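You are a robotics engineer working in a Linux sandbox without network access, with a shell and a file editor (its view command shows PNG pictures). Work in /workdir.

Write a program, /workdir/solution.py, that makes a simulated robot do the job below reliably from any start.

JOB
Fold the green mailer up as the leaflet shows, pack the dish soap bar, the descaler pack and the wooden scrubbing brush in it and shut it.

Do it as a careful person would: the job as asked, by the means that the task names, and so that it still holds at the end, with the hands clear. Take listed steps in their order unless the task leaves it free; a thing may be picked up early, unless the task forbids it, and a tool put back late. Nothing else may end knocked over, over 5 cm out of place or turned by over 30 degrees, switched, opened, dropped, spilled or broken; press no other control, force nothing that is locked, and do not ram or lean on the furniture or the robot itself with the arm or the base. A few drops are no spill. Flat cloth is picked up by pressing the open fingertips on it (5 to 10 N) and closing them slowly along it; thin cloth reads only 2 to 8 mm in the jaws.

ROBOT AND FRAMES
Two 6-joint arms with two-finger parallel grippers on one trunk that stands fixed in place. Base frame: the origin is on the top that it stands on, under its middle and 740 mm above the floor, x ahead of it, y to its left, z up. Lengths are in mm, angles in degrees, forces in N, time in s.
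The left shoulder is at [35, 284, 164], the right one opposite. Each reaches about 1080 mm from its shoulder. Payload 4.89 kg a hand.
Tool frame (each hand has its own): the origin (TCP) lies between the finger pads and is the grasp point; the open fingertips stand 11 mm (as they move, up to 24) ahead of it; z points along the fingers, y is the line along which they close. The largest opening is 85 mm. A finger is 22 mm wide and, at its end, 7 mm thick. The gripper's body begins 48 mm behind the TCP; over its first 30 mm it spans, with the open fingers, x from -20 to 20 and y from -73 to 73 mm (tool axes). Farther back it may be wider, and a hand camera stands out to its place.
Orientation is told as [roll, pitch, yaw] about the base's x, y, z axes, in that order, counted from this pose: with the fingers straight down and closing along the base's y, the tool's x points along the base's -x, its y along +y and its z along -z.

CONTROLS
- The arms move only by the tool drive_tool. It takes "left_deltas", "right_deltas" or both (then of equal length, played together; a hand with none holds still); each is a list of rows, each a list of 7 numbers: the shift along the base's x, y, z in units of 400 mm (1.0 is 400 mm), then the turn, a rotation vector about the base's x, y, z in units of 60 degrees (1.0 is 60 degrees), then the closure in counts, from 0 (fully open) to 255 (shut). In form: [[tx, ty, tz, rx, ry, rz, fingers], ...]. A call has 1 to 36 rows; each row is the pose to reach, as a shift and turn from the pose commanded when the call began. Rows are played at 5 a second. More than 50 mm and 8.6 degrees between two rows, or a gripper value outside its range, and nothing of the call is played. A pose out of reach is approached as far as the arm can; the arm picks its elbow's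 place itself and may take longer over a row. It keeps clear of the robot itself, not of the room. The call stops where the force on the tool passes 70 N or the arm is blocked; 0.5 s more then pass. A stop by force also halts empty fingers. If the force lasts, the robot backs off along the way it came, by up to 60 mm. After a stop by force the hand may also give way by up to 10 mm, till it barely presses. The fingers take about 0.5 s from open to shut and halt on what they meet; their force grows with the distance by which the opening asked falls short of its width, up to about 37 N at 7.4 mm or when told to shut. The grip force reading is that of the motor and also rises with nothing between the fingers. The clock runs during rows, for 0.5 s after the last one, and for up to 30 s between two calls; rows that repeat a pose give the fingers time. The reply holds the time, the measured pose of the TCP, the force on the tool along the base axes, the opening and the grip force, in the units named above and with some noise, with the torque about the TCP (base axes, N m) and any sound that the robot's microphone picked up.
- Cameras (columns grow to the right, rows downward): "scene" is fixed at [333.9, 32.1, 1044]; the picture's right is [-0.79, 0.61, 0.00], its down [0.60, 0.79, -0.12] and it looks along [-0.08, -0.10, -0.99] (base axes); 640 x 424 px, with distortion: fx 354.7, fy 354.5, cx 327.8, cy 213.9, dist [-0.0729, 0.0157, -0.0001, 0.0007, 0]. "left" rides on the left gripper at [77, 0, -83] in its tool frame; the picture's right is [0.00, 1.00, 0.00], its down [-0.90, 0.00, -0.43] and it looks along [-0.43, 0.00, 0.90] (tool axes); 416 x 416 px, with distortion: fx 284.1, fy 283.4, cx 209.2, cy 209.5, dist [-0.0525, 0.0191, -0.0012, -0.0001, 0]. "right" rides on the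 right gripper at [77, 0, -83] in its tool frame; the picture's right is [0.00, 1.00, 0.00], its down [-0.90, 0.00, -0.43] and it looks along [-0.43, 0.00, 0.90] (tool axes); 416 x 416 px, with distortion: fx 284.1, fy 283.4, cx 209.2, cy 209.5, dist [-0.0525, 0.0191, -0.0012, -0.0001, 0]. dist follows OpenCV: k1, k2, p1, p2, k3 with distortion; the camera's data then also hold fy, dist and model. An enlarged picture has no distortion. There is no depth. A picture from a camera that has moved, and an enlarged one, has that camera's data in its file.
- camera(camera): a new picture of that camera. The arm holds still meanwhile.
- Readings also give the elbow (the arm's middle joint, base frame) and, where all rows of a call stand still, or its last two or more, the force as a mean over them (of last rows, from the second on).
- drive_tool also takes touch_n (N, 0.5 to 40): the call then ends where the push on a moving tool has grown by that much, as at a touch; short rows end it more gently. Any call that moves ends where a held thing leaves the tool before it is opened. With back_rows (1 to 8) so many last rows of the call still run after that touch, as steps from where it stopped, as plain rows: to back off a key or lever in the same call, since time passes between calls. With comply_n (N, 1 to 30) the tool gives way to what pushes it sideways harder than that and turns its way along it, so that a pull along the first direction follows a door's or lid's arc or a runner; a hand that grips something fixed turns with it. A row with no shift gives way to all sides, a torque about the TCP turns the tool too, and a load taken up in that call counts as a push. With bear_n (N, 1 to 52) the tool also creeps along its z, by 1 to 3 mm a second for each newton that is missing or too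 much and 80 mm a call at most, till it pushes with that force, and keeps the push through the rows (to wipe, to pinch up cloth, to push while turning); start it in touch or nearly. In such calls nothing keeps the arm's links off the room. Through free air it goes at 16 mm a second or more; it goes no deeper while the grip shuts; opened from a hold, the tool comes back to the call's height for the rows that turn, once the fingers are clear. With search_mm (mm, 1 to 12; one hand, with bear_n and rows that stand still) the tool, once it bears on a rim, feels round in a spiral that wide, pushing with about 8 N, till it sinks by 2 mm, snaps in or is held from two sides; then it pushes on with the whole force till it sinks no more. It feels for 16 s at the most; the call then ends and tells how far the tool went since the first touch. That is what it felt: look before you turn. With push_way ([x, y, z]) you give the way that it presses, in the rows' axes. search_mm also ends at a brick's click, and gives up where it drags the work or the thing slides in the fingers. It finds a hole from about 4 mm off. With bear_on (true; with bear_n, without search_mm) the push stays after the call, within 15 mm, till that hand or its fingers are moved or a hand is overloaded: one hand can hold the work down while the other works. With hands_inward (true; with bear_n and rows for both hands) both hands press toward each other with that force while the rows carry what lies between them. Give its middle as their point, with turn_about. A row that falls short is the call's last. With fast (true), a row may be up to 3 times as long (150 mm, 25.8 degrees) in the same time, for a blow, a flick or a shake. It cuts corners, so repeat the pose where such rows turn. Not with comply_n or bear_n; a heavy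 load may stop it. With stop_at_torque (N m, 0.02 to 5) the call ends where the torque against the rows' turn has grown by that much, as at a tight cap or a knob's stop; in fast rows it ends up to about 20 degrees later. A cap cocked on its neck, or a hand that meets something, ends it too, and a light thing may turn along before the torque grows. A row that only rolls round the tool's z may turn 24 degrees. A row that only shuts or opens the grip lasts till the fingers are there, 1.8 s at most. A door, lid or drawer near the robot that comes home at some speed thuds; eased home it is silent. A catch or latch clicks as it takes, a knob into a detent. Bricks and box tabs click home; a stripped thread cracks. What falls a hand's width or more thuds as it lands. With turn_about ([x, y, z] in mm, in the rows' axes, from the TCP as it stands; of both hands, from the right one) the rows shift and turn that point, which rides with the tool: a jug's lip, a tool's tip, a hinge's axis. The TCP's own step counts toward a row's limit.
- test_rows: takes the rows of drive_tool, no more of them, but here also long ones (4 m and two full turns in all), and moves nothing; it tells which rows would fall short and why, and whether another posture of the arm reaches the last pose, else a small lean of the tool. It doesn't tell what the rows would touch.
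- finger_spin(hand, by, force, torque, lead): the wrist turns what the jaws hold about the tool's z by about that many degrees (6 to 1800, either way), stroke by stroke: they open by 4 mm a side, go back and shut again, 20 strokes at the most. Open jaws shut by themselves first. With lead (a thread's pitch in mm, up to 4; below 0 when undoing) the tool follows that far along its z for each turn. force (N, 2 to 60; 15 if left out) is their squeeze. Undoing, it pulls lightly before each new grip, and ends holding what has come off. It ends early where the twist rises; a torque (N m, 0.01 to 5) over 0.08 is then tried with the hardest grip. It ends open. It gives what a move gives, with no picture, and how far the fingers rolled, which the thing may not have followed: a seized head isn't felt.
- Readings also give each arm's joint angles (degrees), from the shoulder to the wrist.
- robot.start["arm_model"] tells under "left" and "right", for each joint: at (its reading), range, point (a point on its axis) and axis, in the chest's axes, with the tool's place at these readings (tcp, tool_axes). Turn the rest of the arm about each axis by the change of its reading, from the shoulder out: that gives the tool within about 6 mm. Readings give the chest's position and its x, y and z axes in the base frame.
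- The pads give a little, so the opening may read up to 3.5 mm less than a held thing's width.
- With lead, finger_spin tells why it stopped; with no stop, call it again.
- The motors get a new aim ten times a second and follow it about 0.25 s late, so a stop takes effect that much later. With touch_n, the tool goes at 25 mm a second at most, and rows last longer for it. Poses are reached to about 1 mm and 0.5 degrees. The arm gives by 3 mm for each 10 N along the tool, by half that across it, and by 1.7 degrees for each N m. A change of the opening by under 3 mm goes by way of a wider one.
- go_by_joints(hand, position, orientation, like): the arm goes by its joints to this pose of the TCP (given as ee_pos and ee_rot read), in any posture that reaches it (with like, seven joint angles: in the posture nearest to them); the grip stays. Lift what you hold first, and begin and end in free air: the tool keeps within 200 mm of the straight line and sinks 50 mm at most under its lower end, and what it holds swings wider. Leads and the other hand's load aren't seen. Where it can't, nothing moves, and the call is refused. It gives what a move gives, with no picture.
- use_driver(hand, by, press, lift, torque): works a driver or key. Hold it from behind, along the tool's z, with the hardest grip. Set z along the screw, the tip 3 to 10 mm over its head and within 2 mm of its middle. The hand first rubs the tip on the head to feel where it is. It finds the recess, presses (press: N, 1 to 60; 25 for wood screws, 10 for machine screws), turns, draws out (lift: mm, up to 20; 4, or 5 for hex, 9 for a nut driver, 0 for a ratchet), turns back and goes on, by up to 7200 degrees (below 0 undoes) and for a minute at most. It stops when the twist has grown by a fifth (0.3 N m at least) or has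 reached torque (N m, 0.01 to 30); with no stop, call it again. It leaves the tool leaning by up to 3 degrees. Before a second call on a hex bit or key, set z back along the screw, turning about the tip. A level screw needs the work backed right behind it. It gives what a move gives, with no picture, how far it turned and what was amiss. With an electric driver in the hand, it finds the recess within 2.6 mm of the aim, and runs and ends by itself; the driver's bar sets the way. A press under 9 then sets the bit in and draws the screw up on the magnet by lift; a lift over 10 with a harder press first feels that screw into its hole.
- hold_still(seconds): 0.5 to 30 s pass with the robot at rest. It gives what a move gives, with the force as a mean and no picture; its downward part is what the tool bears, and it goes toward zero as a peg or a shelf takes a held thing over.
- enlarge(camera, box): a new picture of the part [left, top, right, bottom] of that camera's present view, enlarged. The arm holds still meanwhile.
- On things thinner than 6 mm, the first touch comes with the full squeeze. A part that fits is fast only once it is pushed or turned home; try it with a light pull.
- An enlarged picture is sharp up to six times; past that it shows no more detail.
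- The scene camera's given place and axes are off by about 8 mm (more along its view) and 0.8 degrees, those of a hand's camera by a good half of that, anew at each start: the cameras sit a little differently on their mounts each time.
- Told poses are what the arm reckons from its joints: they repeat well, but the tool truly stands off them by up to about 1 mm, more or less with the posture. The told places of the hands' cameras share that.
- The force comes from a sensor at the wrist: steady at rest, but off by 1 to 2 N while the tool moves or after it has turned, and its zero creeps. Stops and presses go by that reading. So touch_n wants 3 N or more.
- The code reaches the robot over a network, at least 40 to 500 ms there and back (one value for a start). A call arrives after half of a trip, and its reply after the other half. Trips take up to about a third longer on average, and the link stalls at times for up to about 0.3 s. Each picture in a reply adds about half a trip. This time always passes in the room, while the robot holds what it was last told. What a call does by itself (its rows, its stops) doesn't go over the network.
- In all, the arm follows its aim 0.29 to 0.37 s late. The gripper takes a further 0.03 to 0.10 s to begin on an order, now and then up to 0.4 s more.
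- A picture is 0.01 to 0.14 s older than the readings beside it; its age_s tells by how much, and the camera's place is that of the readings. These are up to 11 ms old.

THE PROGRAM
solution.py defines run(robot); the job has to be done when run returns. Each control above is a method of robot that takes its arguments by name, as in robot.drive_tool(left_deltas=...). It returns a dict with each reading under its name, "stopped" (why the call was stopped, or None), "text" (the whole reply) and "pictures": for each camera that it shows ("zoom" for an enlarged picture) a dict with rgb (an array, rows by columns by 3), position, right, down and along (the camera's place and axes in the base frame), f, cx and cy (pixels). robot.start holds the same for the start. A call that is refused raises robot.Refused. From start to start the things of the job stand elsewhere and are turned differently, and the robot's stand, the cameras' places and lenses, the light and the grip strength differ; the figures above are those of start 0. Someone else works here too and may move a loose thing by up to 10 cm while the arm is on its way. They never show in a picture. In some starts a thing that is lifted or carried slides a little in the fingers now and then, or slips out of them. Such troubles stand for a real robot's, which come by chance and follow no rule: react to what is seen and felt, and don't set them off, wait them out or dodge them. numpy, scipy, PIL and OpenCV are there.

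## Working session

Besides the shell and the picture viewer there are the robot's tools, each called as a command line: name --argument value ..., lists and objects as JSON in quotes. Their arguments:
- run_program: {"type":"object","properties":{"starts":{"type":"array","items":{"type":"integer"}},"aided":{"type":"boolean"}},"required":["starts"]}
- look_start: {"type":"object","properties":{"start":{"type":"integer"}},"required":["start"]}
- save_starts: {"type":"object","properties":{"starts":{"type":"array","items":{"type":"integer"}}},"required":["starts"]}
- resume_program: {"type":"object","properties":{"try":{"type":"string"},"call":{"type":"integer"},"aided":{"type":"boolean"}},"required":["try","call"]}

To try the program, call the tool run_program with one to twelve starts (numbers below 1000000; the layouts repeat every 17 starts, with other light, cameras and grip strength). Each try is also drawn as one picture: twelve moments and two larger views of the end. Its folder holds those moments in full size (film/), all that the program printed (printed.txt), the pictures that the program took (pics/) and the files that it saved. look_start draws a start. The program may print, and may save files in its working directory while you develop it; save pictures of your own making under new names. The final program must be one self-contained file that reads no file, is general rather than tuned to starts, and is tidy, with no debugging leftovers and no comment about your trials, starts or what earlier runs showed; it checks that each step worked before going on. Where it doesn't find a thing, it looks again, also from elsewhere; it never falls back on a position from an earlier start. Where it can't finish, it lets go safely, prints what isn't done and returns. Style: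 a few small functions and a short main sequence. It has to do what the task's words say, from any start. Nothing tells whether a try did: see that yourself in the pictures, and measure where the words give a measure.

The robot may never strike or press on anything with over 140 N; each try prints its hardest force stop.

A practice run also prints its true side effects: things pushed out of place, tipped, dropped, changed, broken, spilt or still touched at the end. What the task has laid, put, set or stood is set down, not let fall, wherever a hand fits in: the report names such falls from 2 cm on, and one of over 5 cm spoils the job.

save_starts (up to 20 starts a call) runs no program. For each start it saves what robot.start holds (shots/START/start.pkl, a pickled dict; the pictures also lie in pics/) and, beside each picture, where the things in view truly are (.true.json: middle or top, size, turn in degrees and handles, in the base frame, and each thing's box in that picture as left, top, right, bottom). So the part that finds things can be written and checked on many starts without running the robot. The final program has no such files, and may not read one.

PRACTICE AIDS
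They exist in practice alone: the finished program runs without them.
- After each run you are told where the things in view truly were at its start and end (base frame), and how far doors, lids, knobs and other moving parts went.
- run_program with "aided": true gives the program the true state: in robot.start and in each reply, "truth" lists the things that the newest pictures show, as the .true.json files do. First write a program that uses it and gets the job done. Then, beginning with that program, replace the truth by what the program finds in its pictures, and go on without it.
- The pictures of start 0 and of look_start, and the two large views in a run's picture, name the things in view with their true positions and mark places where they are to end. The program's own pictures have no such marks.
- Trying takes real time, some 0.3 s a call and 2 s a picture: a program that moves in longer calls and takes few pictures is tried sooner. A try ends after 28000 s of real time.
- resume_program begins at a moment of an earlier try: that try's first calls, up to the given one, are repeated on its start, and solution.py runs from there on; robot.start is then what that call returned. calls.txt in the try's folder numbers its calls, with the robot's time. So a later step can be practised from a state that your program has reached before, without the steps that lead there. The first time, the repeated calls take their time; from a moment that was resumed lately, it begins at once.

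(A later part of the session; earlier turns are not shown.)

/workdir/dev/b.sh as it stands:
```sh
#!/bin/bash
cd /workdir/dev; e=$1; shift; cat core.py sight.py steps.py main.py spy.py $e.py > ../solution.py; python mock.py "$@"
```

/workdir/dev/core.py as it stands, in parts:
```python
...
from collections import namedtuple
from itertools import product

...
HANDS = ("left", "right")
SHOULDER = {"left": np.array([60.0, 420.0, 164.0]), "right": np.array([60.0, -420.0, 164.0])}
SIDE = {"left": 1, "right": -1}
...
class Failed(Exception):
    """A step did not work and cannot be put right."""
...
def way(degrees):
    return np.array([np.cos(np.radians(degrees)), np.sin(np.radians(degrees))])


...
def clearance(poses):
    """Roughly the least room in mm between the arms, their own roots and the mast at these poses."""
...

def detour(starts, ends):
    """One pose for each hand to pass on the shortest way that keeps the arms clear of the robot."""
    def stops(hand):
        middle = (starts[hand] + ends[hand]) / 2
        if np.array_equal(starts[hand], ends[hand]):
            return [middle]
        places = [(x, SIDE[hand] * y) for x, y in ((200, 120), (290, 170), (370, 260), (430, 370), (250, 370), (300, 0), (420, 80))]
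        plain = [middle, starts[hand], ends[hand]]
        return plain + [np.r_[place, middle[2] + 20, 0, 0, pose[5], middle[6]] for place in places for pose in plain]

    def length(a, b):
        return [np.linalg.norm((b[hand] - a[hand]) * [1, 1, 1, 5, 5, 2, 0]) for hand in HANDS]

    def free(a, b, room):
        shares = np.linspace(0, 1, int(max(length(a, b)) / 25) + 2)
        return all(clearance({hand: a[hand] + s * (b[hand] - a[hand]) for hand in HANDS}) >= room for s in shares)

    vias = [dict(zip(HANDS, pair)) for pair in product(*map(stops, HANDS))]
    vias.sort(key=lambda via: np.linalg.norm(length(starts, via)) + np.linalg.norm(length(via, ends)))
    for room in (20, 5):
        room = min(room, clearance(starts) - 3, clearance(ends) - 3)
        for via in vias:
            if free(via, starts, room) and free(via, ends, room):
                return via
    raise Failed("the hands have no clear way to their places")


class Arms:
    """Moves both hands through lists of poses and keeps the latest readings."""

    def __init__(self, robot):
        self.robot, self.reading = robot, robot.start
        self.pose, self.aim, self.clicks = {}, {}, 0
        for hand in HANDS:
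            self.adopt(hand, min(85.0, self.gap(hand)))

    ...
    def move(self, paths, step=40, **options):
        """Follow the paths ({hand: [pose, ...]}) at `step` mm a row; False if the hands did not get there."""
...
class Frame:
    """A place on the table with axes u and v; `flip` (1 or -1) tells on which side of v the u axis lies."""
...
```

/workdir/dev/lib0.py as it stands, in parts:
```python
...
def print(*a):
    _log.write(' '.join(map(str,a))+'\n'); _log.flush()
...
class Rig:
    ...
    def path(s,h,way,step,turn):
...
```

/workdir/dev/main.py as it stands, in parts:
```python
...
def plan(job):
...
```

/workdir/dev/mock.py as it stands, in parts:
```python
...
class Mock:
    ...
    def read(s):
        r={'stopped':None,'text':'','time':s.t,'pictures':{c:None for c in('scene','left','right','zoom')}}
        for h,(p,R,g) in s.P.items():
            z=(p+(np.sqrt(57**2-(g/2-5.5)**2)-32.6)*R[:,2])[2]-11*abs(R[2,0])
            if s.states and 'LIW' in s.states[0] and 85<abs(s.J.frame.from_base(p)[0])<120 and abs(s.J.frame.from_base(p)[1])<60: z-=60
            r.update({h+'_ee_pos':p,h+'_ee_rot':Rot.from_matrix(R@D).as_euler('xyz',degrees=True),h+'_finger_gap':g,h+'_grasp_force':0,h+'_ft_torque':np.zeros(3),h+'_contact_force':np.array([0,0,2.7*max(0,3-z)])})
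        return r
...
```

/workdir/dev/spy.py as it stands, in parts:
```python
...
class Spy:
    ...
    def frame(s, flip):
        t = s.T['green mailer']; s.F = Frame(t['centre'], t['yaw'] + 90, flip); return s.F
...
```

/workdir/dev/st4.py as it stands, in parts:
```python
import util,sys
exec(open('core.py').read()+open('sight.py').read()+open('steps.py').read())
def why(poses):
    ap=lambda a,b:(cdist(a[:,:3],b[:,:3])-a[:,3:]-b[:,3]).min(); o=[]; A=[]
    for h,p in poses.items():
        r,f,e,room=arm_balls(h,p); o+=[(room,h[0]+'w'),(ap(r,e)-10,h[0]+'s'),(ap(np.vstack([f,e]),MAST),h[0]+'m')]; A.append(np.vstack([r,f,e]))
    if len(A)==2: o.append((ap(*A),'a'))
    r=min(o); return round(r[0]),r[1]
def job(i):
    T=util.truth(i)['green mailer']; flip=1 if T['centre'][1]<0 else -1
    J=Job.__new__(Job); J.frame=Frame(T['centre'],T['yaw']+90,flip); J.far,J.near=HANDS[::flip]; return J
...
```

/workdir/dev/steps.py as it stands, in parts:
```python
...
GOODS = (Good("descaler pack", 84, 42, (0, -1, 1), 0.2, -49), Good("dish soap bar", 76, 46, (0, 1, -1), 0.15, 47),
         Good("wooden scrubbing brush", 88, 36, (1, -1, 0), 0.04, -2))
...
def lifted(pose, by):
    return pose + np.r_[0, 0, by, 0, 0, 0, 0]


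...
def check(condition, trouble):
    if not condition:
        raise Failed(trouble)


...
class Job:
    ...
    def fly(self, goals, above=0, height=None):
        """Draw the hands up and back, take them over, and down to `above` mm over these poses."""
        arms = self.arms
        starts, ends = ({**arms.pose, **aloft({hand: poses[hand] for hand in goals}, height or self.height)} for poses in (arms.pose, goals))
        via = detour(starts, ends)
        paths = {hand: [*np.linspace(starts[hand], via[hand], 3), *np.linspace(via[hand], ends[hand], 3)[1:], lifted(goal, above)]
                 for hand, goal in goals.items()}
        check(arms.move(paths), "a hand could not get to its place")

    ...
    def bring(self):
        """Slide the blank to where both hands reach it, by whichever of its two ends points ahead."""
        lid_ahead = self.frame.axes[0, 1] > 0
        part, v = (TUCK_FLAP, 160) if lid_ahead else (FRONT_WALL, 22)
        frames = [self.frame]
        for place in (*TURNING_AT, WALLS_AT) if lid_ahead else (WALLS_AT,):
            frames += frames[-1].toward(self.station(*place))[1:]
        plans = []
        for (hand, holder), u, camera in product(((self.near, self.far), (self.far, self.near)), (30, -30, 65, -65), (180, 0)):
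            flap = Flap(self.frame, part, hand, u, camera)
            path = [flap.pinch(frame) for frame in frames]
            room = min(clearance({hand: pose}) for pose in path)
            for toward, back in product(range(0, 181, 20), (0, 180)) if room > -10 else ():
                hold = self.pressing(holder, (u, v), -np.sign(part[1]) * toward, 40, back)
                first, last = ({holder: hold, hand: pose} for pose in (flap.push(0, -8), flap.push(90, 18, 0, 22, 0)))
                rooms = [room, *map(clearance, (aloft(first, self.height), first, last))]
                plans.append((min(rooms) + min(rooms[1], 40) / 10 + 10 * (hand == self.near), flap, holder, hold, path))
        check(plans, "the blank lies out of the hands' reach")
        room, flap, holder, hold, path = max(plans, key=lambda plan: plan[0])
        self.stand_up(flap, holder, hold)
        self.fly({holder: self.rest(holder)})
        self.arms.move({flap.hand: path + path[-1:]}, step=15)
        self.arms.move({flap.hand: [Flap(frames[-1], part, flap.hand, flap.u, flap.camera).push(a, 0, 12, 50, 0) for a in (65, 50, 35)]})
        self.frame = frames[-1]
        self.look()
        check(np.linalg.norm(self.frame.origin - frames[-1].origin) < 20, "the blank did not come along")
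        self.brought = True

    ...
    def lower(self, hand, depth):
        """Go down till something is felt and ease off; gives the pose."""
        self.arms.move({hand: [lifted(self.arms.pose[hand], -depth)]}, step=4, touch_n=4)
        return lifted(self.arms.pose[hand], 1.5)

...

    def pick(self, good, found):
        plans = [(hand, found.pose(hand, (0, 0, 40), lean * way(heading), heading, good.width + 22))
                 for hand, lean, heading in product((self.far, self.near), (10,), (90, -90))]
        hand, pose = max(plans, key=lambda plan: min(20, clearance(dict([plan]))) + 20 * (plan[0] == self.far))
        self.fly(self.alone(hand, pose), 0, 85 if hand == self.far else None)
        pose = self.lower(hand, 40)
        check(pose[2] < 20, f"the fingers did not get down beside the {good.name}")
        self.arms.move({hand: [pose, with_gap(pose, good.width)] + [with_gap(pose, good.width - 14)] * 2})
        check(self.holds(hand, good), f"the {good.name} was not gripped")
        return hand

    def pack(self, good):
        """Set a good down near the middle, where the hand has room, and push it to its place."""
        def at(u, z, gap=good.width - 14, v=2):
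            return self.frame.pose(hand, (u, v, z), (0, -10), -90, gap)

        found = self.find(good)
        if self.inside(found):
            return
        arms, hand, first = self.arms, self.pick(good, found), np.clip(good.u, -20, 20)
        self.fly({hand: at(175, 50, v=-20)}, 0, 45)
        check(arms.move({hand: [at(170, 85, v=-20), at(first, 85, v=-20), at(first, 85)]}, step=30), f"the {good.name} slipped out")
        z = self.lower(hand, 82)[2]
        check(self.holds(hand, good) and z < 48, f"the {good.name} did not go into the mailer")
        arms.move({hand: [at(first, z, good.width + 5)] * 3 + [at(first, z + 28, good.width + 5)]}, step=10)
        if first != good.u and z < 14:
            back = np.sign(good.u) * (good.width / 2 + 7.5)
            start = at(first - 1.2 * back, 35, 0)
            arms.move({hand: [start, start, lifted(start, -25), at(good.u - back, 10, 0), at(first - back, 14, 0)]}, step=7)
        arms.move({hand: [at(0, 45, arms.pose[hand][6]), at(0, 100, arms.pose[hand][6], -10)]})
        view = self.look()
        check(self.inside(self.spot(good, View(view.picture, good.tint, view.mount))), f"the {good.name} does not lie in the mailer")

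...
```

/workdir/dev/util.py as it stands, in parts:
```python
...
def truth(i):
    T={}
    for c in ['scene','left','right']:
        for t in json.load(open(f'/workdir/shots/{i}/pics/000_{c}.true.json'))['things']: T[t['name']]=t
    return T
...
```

```bash
cd /workdir/dev; python - <<'E'
s=open('core.py').read()
i=s.index('def detour('); j=s.index('class Arms')
s=s[:i]+'''def detour(starts, ends):
    """A list of poses for both hands, from the starts to the ends, that keeps the arms clear of the robot."""
    def stops(hand):
        plain = [(starts[hand] + ends[hand]) / 2, starts[hand], ends[hand]]
        places = [(x, SIDE[hand] * y) for x, y in ((200, 120), (290, 170), (370, 260), (430, 370), (300, 0), (420, 80))]
        return plain + [np.r_[place, plain[0][2] + 20, 0, 0, plain[0][5:]] for place in places] if hand in moving else plain[:1]

    def length(a, b):
        return [np.linalg.norm((b[hand] - a[hand]) * [1, 1, 1, 5, 5, 2, 0]) for hand in HANDS]

    def free(a, b):
        shares = np.linspace(0, 1, int(max(length(a, b)) / 25) + 2)
        return all(clearance({hand: a[hand] + s * (b[hand] - a[hand]) for hand in HANDS}) >= room for s in dice.permutation(shares))

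    def near(poses):
        return {hand: pose + (hand in moving) * dice.uniform([-99, -99, 0, -25, -25, -30, 0], [99, 99, 60, 25, 25, 30, 0])
                for hand, pose in poses.items()}

    moving, dice = [hand for hand in HANDS if not np.array_equal(starts[hand], ends[hand])], np.random.default_rng(0)
    vias = [dict(zip(HANDS, pair)) for pair in product(*map(stops, HANDS))]
    vias.sort(key=lambda via: np.linalg.norm(length(starts, via)) + np.linalg.norm(length(via, ends)))
    for room in (20, 8, 0):
        room, trees = min(room, clearance(starts) - 3, clearance(ends) - 3), ([[starts]], [[ends]])
        for via in chain(vias, (near(tree[dice.integers(len(tree))][-1]) for tree in trees * 150)):
            links = [next((path + [via] for path in tree[:1] + tree[1:][-6:] if free(path[-1], via)), None) for tree in trees]
            if all(links):
                return links[0] + links[1][-2::-1]
            for tree, link in zip(trees, links):
                tree += [link] if link else []
    raise Failed("the hands have no clear way to their places")


'''+s[j:]
s=s.replace("from itertools import product","from itertools import chain, product")
open('core.py','w').write(s)
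s=open('steps.py').read()
i=s.index('        via = detour'); j=s.index('        check(arms.move(paths)')
s=s[:i]+'''        stops = detour(starts, ends)
        paths = {hand: [pose for a, b in zip(stops, stops[1:]) for pose in (a[hand], (a[hand] + b[hand]) / 2)]
                 + [ends[hand], lifted(goal, above)] for hand, goal in goals.items()}
'''+s[j:]
s=s.replace(" + 10 * (hand == self.near)"," + 5 * (hand == self.near)")
open('steps.py','w').write(s)
E
time ./b.sh f2 0 2 4 5 6 9 11 | tr '\n' ';'
cat > st5.py <<'E'
from st4 import *
for i in range(17):
    J=job(i); T=util.truth(i)
    for g in GOODS:
        if g.name not in T: continue
        F=Frame(T[g.name]['centre'],T[g.name]['yaw'],1)
        r=lambda L,S:max((why({J.far:F.pose(J.far,(0,0,12),l*way(h)+[s,0],h,g.width+22)}),l,s) for l in L for h in (90,-90) for s in S)
        if r([10],[0])[0][0]<20: print(i,g.name[:4],round(np.linalg.norm((F.origin-SHOULDER[J.far])[:2])),r([10],[0]),r([10,20,30],[0]),r([10,20,30],[-10,0,10]),r([-10,-20,-30],[0]))
E
python st5.py
```

```text
0 t=58 {};2 t=66 {};4 t=58 {};5 t=54 {};6 t=57 {};9 t=58 {};11 t=58 {};0 desc 287 ((18, 'lw'), 10, 0) ((18, 'lw'), 10, 0) ((46, 'lw'), 10, -10) ((148, 'ls'), -30, 0)
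0 wood 314 ((16, 'lw'), 10, 0) ((16, 'lw'), 10, 0) ((41, 'lw'), 10, 10) ((169, 'ls'), -30, 0)
1 dish 223 ((-9, 'lw'), 10, 0) ((21, 'lw'), 30, 0) ((58, 'lw'), 30, -10) ((3, 'ls'), -20, 0)
2 dish 182 ((-26, 'rw'), 10, 0) ((33, 'rw'), 30, 0) ((62, 'rw'), 30, -10) ((33, 'rw'), -30, 0)
3 dish 242 ((1, 'lw'), 10, 0) ((1, 'lw'), 10, 0) ((31, 'lw'), 10, -10) ((91, 'lm'), -30, 0)
4 dish 171 ((-17, 'lw'), 10, 0) ((-6, 'lw'), 20, 0) ((18, 'ls'), 30, 10) ((-1, 'ls'), -30, 0)
5 dish 259 ((-13, 'lw'), 10, 0) ((-13, 'lw'), 20, 0) ((19, 'lw'), 10, 10) ((107, 'ls'), -30, 0)
5 wood 300 ((10, 'lw'), 10, 0) ((10, 'lw'), 10, 0) ((39, 'lw'), 10, -10) ((146, 'ls'), -30, 0)
6 desc 197 ((-16, 'lw'), 10, 0) ((40, 'lw'), 30, 0) ((72, 'lw'), 30, 10) ((40, 'lw'), -30, 0)
7 desc 181 ((-23, 'lw'), 10, 0) ((-2, 'ls'), 30, 0) ((34, 'ls'), 30, 10) ((-41, 'ls'), -30, 0)
8 desc 316 ((16, 'lw'), 10, 0) ((16, 'lw'), 10, 0) ((38, 'lw'), 10, -10) ((117, 'lm'), -30, 0)
10 desc 191 ((0, 'lw'), 10, 0) ((1, 'lw'), 20, 0) ((29, 'lw'), 30, -10) ((32, 'ls'), -30, 0)
10 wood 242 ((19, 'lw'), 10, 0) ((19, 'lw'), 10, 0) ((50, 'lw'), 10, 10) ((73, 'ls'), -30, 0)
11 dish 235 ((16, 'lw'), 10, 0) ((16, 'lw'), 10, 0) ((40, 'lw'), 20, 10) ((89, 'ls'), -30, 0)
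11 wood 267 ((-14, 'lw'), 10, 0) ((-14, 'lw'), 20, 0) ((16, 'lw'), 10, 10) ((116, 'ls'), -30, 0)
12 desc 163 ((-46, 'lw'), 10, 0) ((-13, 'lw'), 30, 0) ((23, 'lw'), 30, 10) ((-13, 'lw'), -30, 0)
12 wood 231 ((-3, 'lw'), 10, 0) ((30, 'lw'), 30, 0) ((72, 'lw'), 30, 10) ((30, 'lw'), -30, 0)
15 desc 192 ((3, 'rw'), 10, 0) ((46, 'rw'), 30, 0) ((72, 'rw'), 30, -10) ((60, 'rs'), -30, 0)
15 dish 243 ((-14, 'rw'), 10, 0) ((-14, 'rw'), 30, 0) ((19, 'rw'), 10, -10) ((78, 'rm'), -30, 0)
15 wood 207 ((15, 'rw'), 10, 0) ((15, 'rw'), 20, 0) ((48, 'rw'), 20, -10) ((59, 'rs'), -30, 0)
16 dish 202 ((8, 'lw'), 10, 0) ((71, 'lw'), 30, 0) ((93, 'lw'), 30, -10) ((78, 'ls'), -30, 0)
real	0m18.591s
user	0m18.550s
sys	0m0.120s
```

```bash
cd /workdir/dev; python - <<'E'
s=open('steps.py').read()
i=s.index('    def pick('); j=s.index('        pose = self.lower(hand, 40)')
s=s[:i]+'''    def pick(self, good, found):
        """Grip a good across its width, as squarely as the arm has room for; gives the hand's lean along the good."""
        hand, plans = self.far, []
        for heading, lean, tilt, twist in product((90, -90), (10, 18, 26), (0, 10, -10), (0, 10, -10)):
            pose = found.pose(hand, (0, 0, 40), (tilt, lean * np.sign(heading)), heading + twist, good.width + 24)
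            room = min(22, clearance({hand: lifted(pose, -30)}))
            plans.append((room - 0.3 * (lean + abs(twist)) - 0.8 * abs(tilt), lean, pose))
        _, lean, pose = max(plans, key=lambda plan: plan[0])
        self.fly({hand: pose}, 0, 70)
'''+s[j:]
s=s.replace('''was not gripped")
        return hand''','''was not gripped")
        return lean''')
s=s.replace("return self.frame.pose(hand, (u, v, z), (0, -10), -90, gap)","return self.frame.pose(hand, (u, v, z), (0, -lean), -90, gap)")
s=s.replace("arms, hand, first = self.arms, self.pick(good, found), np.clip(good.u, -20, 20)","arms, hand, lean, first = self.arms, self.far, self.pick(good, found), np.clip(good.u, -20, 20)")
open('steps.py','w').write(s)
E
echo 'def run(robot): dev(robot,first=10,last=12,at=LID_AT,tries=False)' > f4.py; ./b.sh f4 0 1 2 3 4 5 6 7 9 10 11 12 15 | sed -E 's/:[0-9]+//g; s/ .:pad.floor.//' | grep -v '^   pack$' | cut -c1-250
```

```text
0 t=123 {}
1 t=124 {}
2 t=125 {}
   lower<pack
3 t=139 {}
4 t=127 {}
   lower<pack
5 t=125 {}
6 t=128 {}
   lower<pack
7 t=115 {}
   lower<pack
9 t=140 {}
10 t=123 {}
11 t=124 {}
12 t=122 {}
   lower<pack
15 t=134 {}
```

```bash
cd /workdir/dev; cat b.sh; cat core.py sight.py
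```

```text
#!/bin/bash
cd /workdir/dev; e=$1; shift; cat core.py sight.py steps.py main.py spy.py $e.py > ../solution.py; python mock.py "$@"
import re
from collections import namedtuple
from itertools import chain, product

import cv2
import numpy as np
from scipy.ndimage import map_coordinates
from scipy.optimize import least_squares
from scipy.spatial.distance import cdist
from scipy.spatial.transform import Rotation

HANDS = ("left", "right")
SHOULDER = {"left": np.array([60.0, 420.0, 164.0]), "right": np.array([60.0, -420.0, 164.0])}
SIDE = {"left": 1, "right": -1}
X, Y, Z = np.eye(3)
MAST = np.array([[0, 0, z, 22] for z in range(0, 900, 30)] + [[x, 0, z, 32] for x in (-50, -10, 30) for z in (30, 70)])


class Failed(Exception):
    """A step did not work and cannot be put right."""


def turn(axis, degrees):
    return Rotation.from_rotvec(np.radians(degrees) * np.asarray(axis, float)).as_matrix()


def way(degrees):
    return np.array([np.cos(np.radians(degrees)), np.sin(np.radians(degrees))])


def bearing(vector):
    return np.degrees(np.arctan2(vector[1], vector[0]))


def wrap(degrees, period=360):
    return (degrees + period / 2) % period - period / 2


# A hand's pose is [x, y, z, lean_x, lean_y, heading, gap]: the point between the fingertips, the
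# degrees that the wrist leans toward x and y, the direction of the camera's side, and the opening.

def tool_frame(pose):
    """The TCP and the tool's axes for a pose."""
    axes = turn([-pose[4], pose[3], 0], 1) @ turn(Z, pose[5]) @ np.diag([1.0, -1, -1])
    tip_ahead = np.sqrt(57 ** 2 - (max(pose[6], 0) / 2 - 5.5) ** 2) - 32.6
    return pose[:3] - tip_ahead * axes[:, 2], axes


def arm_swing(hand, pose):
    """The direction in which the arm points for a pose."""
    tcp, axes = tool_frame(pose)
    reach = (tcp - 242 * axes[:, 2] - SHOULDER[hand])[:2]
    return bearing(reach) + SIDE[hand] * np.degrees(np.arcsin(134 / max(np.hypot(*reach), 134)))


def unwound(hand, pose):
    """The same pose with its heading counted from the wrist's stop, so that no turn passes the stop."""
    pose = np.array(pose, float)
    stop = arm_swing(hand, pose)
    pose[5] = stop + (pose[5] - stop) % 360
    return pose


def arm_balls(hand, pose):
    """Balls [x, y, z, radius] that cover the arm's root, forearm and hand, and the wrist's room in degrees."""
    tcp, axes = tool_frame(pose)
    base, z = SHOULDER[hand], axes[:, 2]
    wrist = tcp - 242 * z
    swing = arm_swing(hand, pose)
    out, side = np.append(way(swing), 0), np.append(way(swing - 90 * SIDE[hand]), 0)
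    link = np.cross(side, z) * SIDE[hand]
    link /= np.linalg.norm(link)
    span = wrist - 100 * link - 134 * side - base
    length = np.linalg.norm(span)
    rise = np.arctan2(span[2], span @ out) + np.arccos(np.clip((425 ** 2 + length ** 2 - 392 ** 2) / (850 * length), -1, 1))
    elbow = base + 425 * (out * np.cos(rise) + Z * np.sin(rise))

    def rod(a, b, radius, count=6):
        return np.c_[np.linspace(a, b, count), np.full(count, radius)]

    def tool(x, y, behind):
        return tcp + axes @ [x, y, -behind]

    root = [rod(base - 110 * Z, base + 20 * Z, 72), rod(base + 38 * side, base + 158 * side, 72),
            rod(base + 138 * side, elbow + 138 * side, 52, 10)]
    fingers = [rod(tool(0, s * (pose[6] / 2 + 15), 28), tool(0, s * y, behind), 13, 4)
               for s in (-1, 1) for y, behind in ((pose[6] / 2, -12), (58, 70))]
    end = [rod(base + span - 13 * side, wrist - 100 * link, 45), rod(wrist - 100 * link, wrist + 10 * link, 42),
           rod(wrist - 20 * z, tool(0, 0, 95), 40), rod(tool(-38, 0, 100), tool(80, 0, 98), 22), *fingers]
    room = 175 - np.degrees(np.arccos(np.clip(-link @ axes[:, 0], -1, 1)))
    return np.vstack(root), rod(elbow, base + span, 40, 10), np.vstack(end), min(3 * room, length - 150, 810 - length)


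def clearance(poses):
    """Roughly the least room in mm between the arms, their own roots and the mast at these poses."""
    def apart(a, b):
        return (cdist(a[:, :3], b[:, :3]) - a[:, 3:] - b[:, 3]).min()

    rooms, arms = [], []
    for hand, pose in poses.items():
        root, forearm, end, room = arm_balls(hand, pose)
        rooms += [room, apart(root, end) - 10, apart(np.vstack([forearm, end]), MAST)]
        arms.append(np.vstack([root, forearm, end]))
    return min(rooms + [apart(*arms)] if len(arms) == 2 else rooms)


def detour(starts, ends):
    """A list of poses for both hands, from the starts to the ends, that keeps the arms clear of the robot."""
    def stops(hand):
        plain = [(starts[hand] + ends[hand]) / 2, starts[hand], ends[hand]]
        places = [(x, SIDE[hand] * y) for x, y in ((200, 120), (290, 170), (370, 260), (430, 370), (300, 0), (420, 80))]
        return plain + [np.r_[place, plain[0][2] + 20, 0, 0, plain[0][5:]] for place in places] if hand in moving else plain[:1]

    def length(a, b):
        return [np.linalg.norm((b[hand] - a[hand]) * [1, 1, 1, 5, 5, 2, 0]) for hand in HANDS]

    def free(a, b):
        shares = np.linspace(0, 1, int(max(length(a, b)) / 25) + 2)
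        return all(clearance({hand: a[hand] + s * (b[hand] - a[hand]) for hand in HANDS}) >= room for s in dice.permutation(shares))

    def near(poses):
        return {hand: pose + (hand in moving) * dice.uniform([-99, -99, 0, -25, -25, -30, 0], [99, 99, 60, 25, 25, 30, 0])
                for hand, pose in poses.items()}

    moving, dice = [hand for hand in HANDS if not np.array_equal(starts[hand], ends[hand])], np.random.default_rng(0)
    vias = [dict(zip(HANDS, pair)) for pair in product(*map(stops, HANDS))]
    vias.sort(key=lambda via: np.linalg.norm(length(starts, via)) + np.linalg.norm(length(via, ends)))
    for room in (20, 8, 0):
        room, trees = min(room, clearance(starts) - 3, clearance(ends) - 3), ([[starts]], [[ends]])
        for via in chain(vias, (near(tree[dice.integers(len(tree))][-1]) for tree in trees * 150)):
            links = [next((path + [via] for path in tree[:1] + tree[1:][-6:] if free(path[-1], via)), None) for tree in trees]
            if all(links):
                return links[0] + links[1][-2::-1]
            for tree, link in zip(trees, links):
                tree += [link] if link else []
    raise Failed("the hands have no clear way to their places")


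class Arms:
    """Moves both hands through lists of poses and keeps the latest readings."""

    def __init__(self, robot):
        self.robot, self.reading = robot, robot.start
        self.pose, self.aim, self.clicks = {}, {}, 0
        for hand in HANDS:
            self.adopt(hand, min(85.0, self.gap(hand)))

    def gap(self, hand):
        return self.reading[hand + "_finger_gap"]

    def force(self, hand):
        return np.array(self.reading[hand + "_contact_force"], float)

    def measured(self, hand):
        axes = Rotation.from_euler("xyz", self.reading[hand + "_ee_rot"], degrees=True).as_matrix()
        return np.array(self.reading[hand + "_ee_pos"], float), axes @ np.diag([-1.0, 1, -1])

    def adopt(self, hand, gap):
        """Take the measured pose as the commanded one."""
        tcp, axes = self.aim[hand] = self.measured(hand)
        up = -axes[:, 2]
        lean = way(bearing(up)) * np.degrees(np.arccos(np.clip(up[2], -1, 1)))
        heading = bearing(turn([lean[1], -lean[0], 0], 1) @ axes[:, 0])
        pose = np.array([0, 0, 0, *lean, heading, gap])
        pose[:3] = tcp - tool_frame(pose)[0]
        self.pose[hand] = unwound(hand, pose)

    def spread(self, paths, step):
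        """Cut the paths into rows; the hands pass their n-th poses together."""
        rows = {hand: [self.pose[hand]] for hand in paths}
        for i in range(max(map(len, paths.values()))):
            legs = {hand: path[min(i, len(path) - 1)] - rows[hand][-1] for hand, path in paths.items()}
            for leg in legs.values():
                leg[5] = wrap(leg[5])
            count = max(max(np.linalg.norm(leg[:3]) / step, np.linalg.norm(leg[3:6]) / 7.0) for leg in legs.values())
            count = max(1, int(np.ceil(count - 1e-6)))
            for hand, leg in legs.items():
                rows[hand] += [rows[hand][-1] + leg * (k + 1) / count for k in range(count)]
        return {hand: poses[1:] for hand, poses in rows.items()}

    def row(self, hand, pose):
        (tcp, axes), (tcp0, axes0) = tool_frame(pose), self.aim[hand]
        spin = np.degrees(Rotation.from_matrix(axes @ axes0.T).as_rotvec())
        return [float(x) for x in (*(tcp - tcp0) / 400, *spin / 60, np.clip(255 - 3 * pose[6], 0, 255))]

    def move(self, paths, step=40, **options):
        """Follow the paths ({hand: [pose, ...]}) at `step` mm a row; False if the hands did not get there."""
        rows, meant = self.spread(paths, step), dict(self.pose)
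        for _ in range(12):
            part = {hand: poses[:36] for hand, poses in rows.items()}
            deltas = {hand + "_deltas": [self.row(hand, p) for p in poses] for hand, poses in part.items()}
            self.reading = self.robot.drive_tool(**deltas, **options)
            self.clicks += self.reading["text"].count("click")
            stop = self.reading["stopped"] or ""
            short = [hand for hand in part if f"{hand} hand out of reach" in self.reading["text"]]
            for hand, poses in part.items():
                self.pose[hand], self.aim[hand] = poses[-1], tool_frame(poses[-1])
            for hand in HANDS if stop else short:
                self.adopt(hand, self.pose[hand][6])
            parted = re.search(r"row (\d+).*left the tool", stop)
            if short or stop and not parted:
                return False
            rows = {hand: poses[int(parted[1]) - 1 if parted else 36:] for hand, poses in rows.items()}
            if parted:  # Card that slides off a finger ends the call and relaxes both hands.
                rows = self.spread({hand: rows.get(hand, [meant[hand]]) for hand in HANDS}, step)
            elif not any(rows.values()):
                return True
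        return False

    def wait(self, seconds):
        self.reading = self.robot.hold_still(seconds=seconds)

    def picture(self, camera):
        return self.robot.camera(camera=camera)["pictures"][camera]


class Frame:
    """A place on the table with axes u and v; `flip` (1 or -1) tells on which side of v the u axis lies."""

    def __init__(self, origin, v_heading, flip):
        self.origin, self.v_heading, self.flip = np.array([*origin[:2], 0.0]), v_heading, flip
        self.axes = np.array([[*way(v_heading - 90 * flip), 0], [*way(v_heading), 0], Z]).T

    def to_base(self, points):
        return np.asarray(points, float) @ self.axes.T + self.origin

    def from_base(self, points):
        return (np.asarray(points, float) - self.origin) @ self.axes

    def toward(self, goal):
        """Frames on the way from this one to the goal."""
        spin = wrap(goal.v_heading - self.v_heading)
        return [Frame(self.origin + s * (goal.origin - self.origin), self.v_heading + s * spin, self.flip)
                for s in np.linspace(0, 1, int(abs(spin) / 5) + 2)]

    def pose(self, hand, tip, lean=(0, 0), heading=0, gap=0):
        flat = self.axes[:2, :2]
        return unwound(hand, [*self.to_base(tip), *flat @ lean, bearing(flat @ way(heading)), gap])


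# The mailer in its own frame: u along the front wall, v from the floor's middle toward the lid.
CARD, HALF_V, WALL, LID, TUCK = 3.0, 58.75, 62.7, 114.5, 57.0
HALF_BLANK = [(12, -121.5), (95, -121.5), (125, -118), (149.5, -104), (149.5, -62), (168, -56), (229, -53), (229, 53), (168, 56),
              (149.5, 62), (149.5, 104), (125, 118), (110, 135), (125, 151), (141, 173), (141, 210), (87.5, 229), (82.5, 236),
              (82.5, 273), (77, 287), (62, 293), (0, 293)]
GREEN = (-1, 1, 0)
FINGERS_ROW = 0.63


def lay_out(corners, z, side=1):
    """Points and outward normals along an anticlockwise line of corners, mirrored for side -1."""
    edges = []
    for a, b in zip(np.array(corners[:-1], float), corners[1:]):
        length = np.linalg.norm(b - a)
        for point in np.linspace(a, b, int(length / 6) + 2)[1:-1]:
            edges.append([[*point, z], [(b - a)[1] / length, (a - b)[0] / length, 0]])
    return np.array(edges) * [side, 1, 1]


class View:
    """A picture, reduced to how much each pixel has of one tint (weights of log red, green and blue)."""

    def __init__(self, picture, tint, mount=None):
        self.picture, self.mount = picture, np.zeros(6) if mount is None else mount
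        self.image = np.log(cv2.GaussianBlur(np.float32(picture["rgb"]), (0, 0), 0.7) + 6) @ np.float32(tint)
        if mount is not None:
            self.image = self.image[:int(FINGERS_ROW * len(self.image))]

    def pixels(self, points, mount):
        """Where base points show, given the error of the camera's mount (three shifts and three turns)."""
        pic = self.picture
        seen = ((points - pic["position"]) @ np.transpose([pic["right"], pic["down"], pic["along"]]) - mount[:3]) @ turn(mount[3:], 1)
        x, y = np.moveaxis(np.clip(seen[..., :2] / np.maximum(seen[..., 2:], 1), -1.3, 1.3), -1, 0)
        k1, k2, p1, p2, k3 = pic.get("dist", np.zeros(5))
        r = x * x + y * y
        scale = 1 + k1 * r + k2 * r ** 2 + k3 * r ** 3 + 2 * (p1 * y + p2 * x)
        return np.stack([pic.get("fy", pic["f"]) * (y * scale + p1 * r) + pic["cy"], pic["f"] * (x * scale + p2 * r) + pic["cx"]])

    def at(self, points):
        """The tint at base points; NaN where they are out of sight."""
        return map_coordinates(self.image, self.pixels(points, self.mount), order=1, cval=np.nan)

    def search(self, sides, headings, flip, cell, limits=(-9, 9)):
        """The frame in which the weakest of these outlines has most tint inside and least outside, and that contrast."""
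        grid = np.moveaxis(np.mgrid[-300:650:cell, -600:600:cell], 0, -1)
        plan = np.float32(np.clip(self.at(np.insert(grid, 2, sides[0][0, 0, 2], axis=2)), *limits))
        plan[np.isnan(plan)] = np.nanmedian(plan)
        half, best = int(max(abs(side).max() for side in sides) * 1.42 / cell) + 4, (-np.inf, None)
        for heading in headings:
            axes, scores = Frame((0, 0), heading, flip).axes, []
            for side in sides:
                kernel = np.zeros((2 * half + 1,) * 2, np.float32)
                for out in (-2, -1, 1, 2):
                    cells = np.rint((side[:, 0] / cell + out * side[:, 1]) @ axes.T).astype(int) + half
                    np.add.at(kernel, (cells[:, 0], cells[:, 1]), -np.sign(out) / 2 / len(side))
                scores.append(cv2.filter2D(plan, -1, kernel, borderType=cv2.BORDER_REPLICATE))
            _, score, _, (column, row) = cv2.minMaxLoc(np.min(scores, axis=0))
            if score > best[0]:
                best = score, Frame(grid[row, column], heading, flip)
        return best

    def edges(self, frame, outline, span):
        """Which points of the outline show an edge nearby, its pixels, and the mm outward that a pixel stands for."""
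        lines = frame.to_base(outline[:, :1] + np.linspace(-span, span, 21)[:, None] * outline[:, 1:])
        tint = self.at(lines)
        inside, outside = tint[:, :3].mean(1, keepdims=True), tint[:, -3:].mean(1, keepdims=True)
        contrast = np.nan_to_num(inside - outside + 0 * tint.sum(1, keepdims=True))
        clear = contrast[:, 0] > max(0.03, 0.4 * np.percentile(contrast, 80))
        share = np.clip((tint - outside)[clear] / contrast[clear] * 2 - 0.5, 0, 1).mean(1)
        first, last = (self.pixels(lines[clear, i], self.mount) for i in (0, -1))
        return outline[clear, 0], first + share * (last - first), 2 * span * (last - first) / ((last - first) ** 2).sum(0)


def fit(views, outline, frame, calibrate=False):
    """Refine a frame on the edges in the views; `calibrate` also corrects their camera's mount, in place."""
    def moved(x):
        return Frame(frame.origin[:2] + x[:2], frame.v_heading + x[2], frame.flip)

    def misfit(x):
        errors = [((view.pixels(moved(x).to_base(points), mount + calibrate * x[3:]) - pixels) * outward).sum(0)
                  for view, (points, pixels, outward) in zip(views, found)]
        return np.concatenate([*errors, x[:3] / 50, (calibrate * mount + x[3:]) / [2, 2, 2, 0.2, 0.2, 0.2]])

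    mount = views[0].mount
    for span in (14, 8, 5) if calibrate else (8, 5):
        found = [view.edges(frame, outline, span) for view in views]
        x = least_squares(misfit, np.zeros(9), loss="soft_l1").x
        frame = moved(x)
        mount += calibrate * x[3:]
    return frame
```

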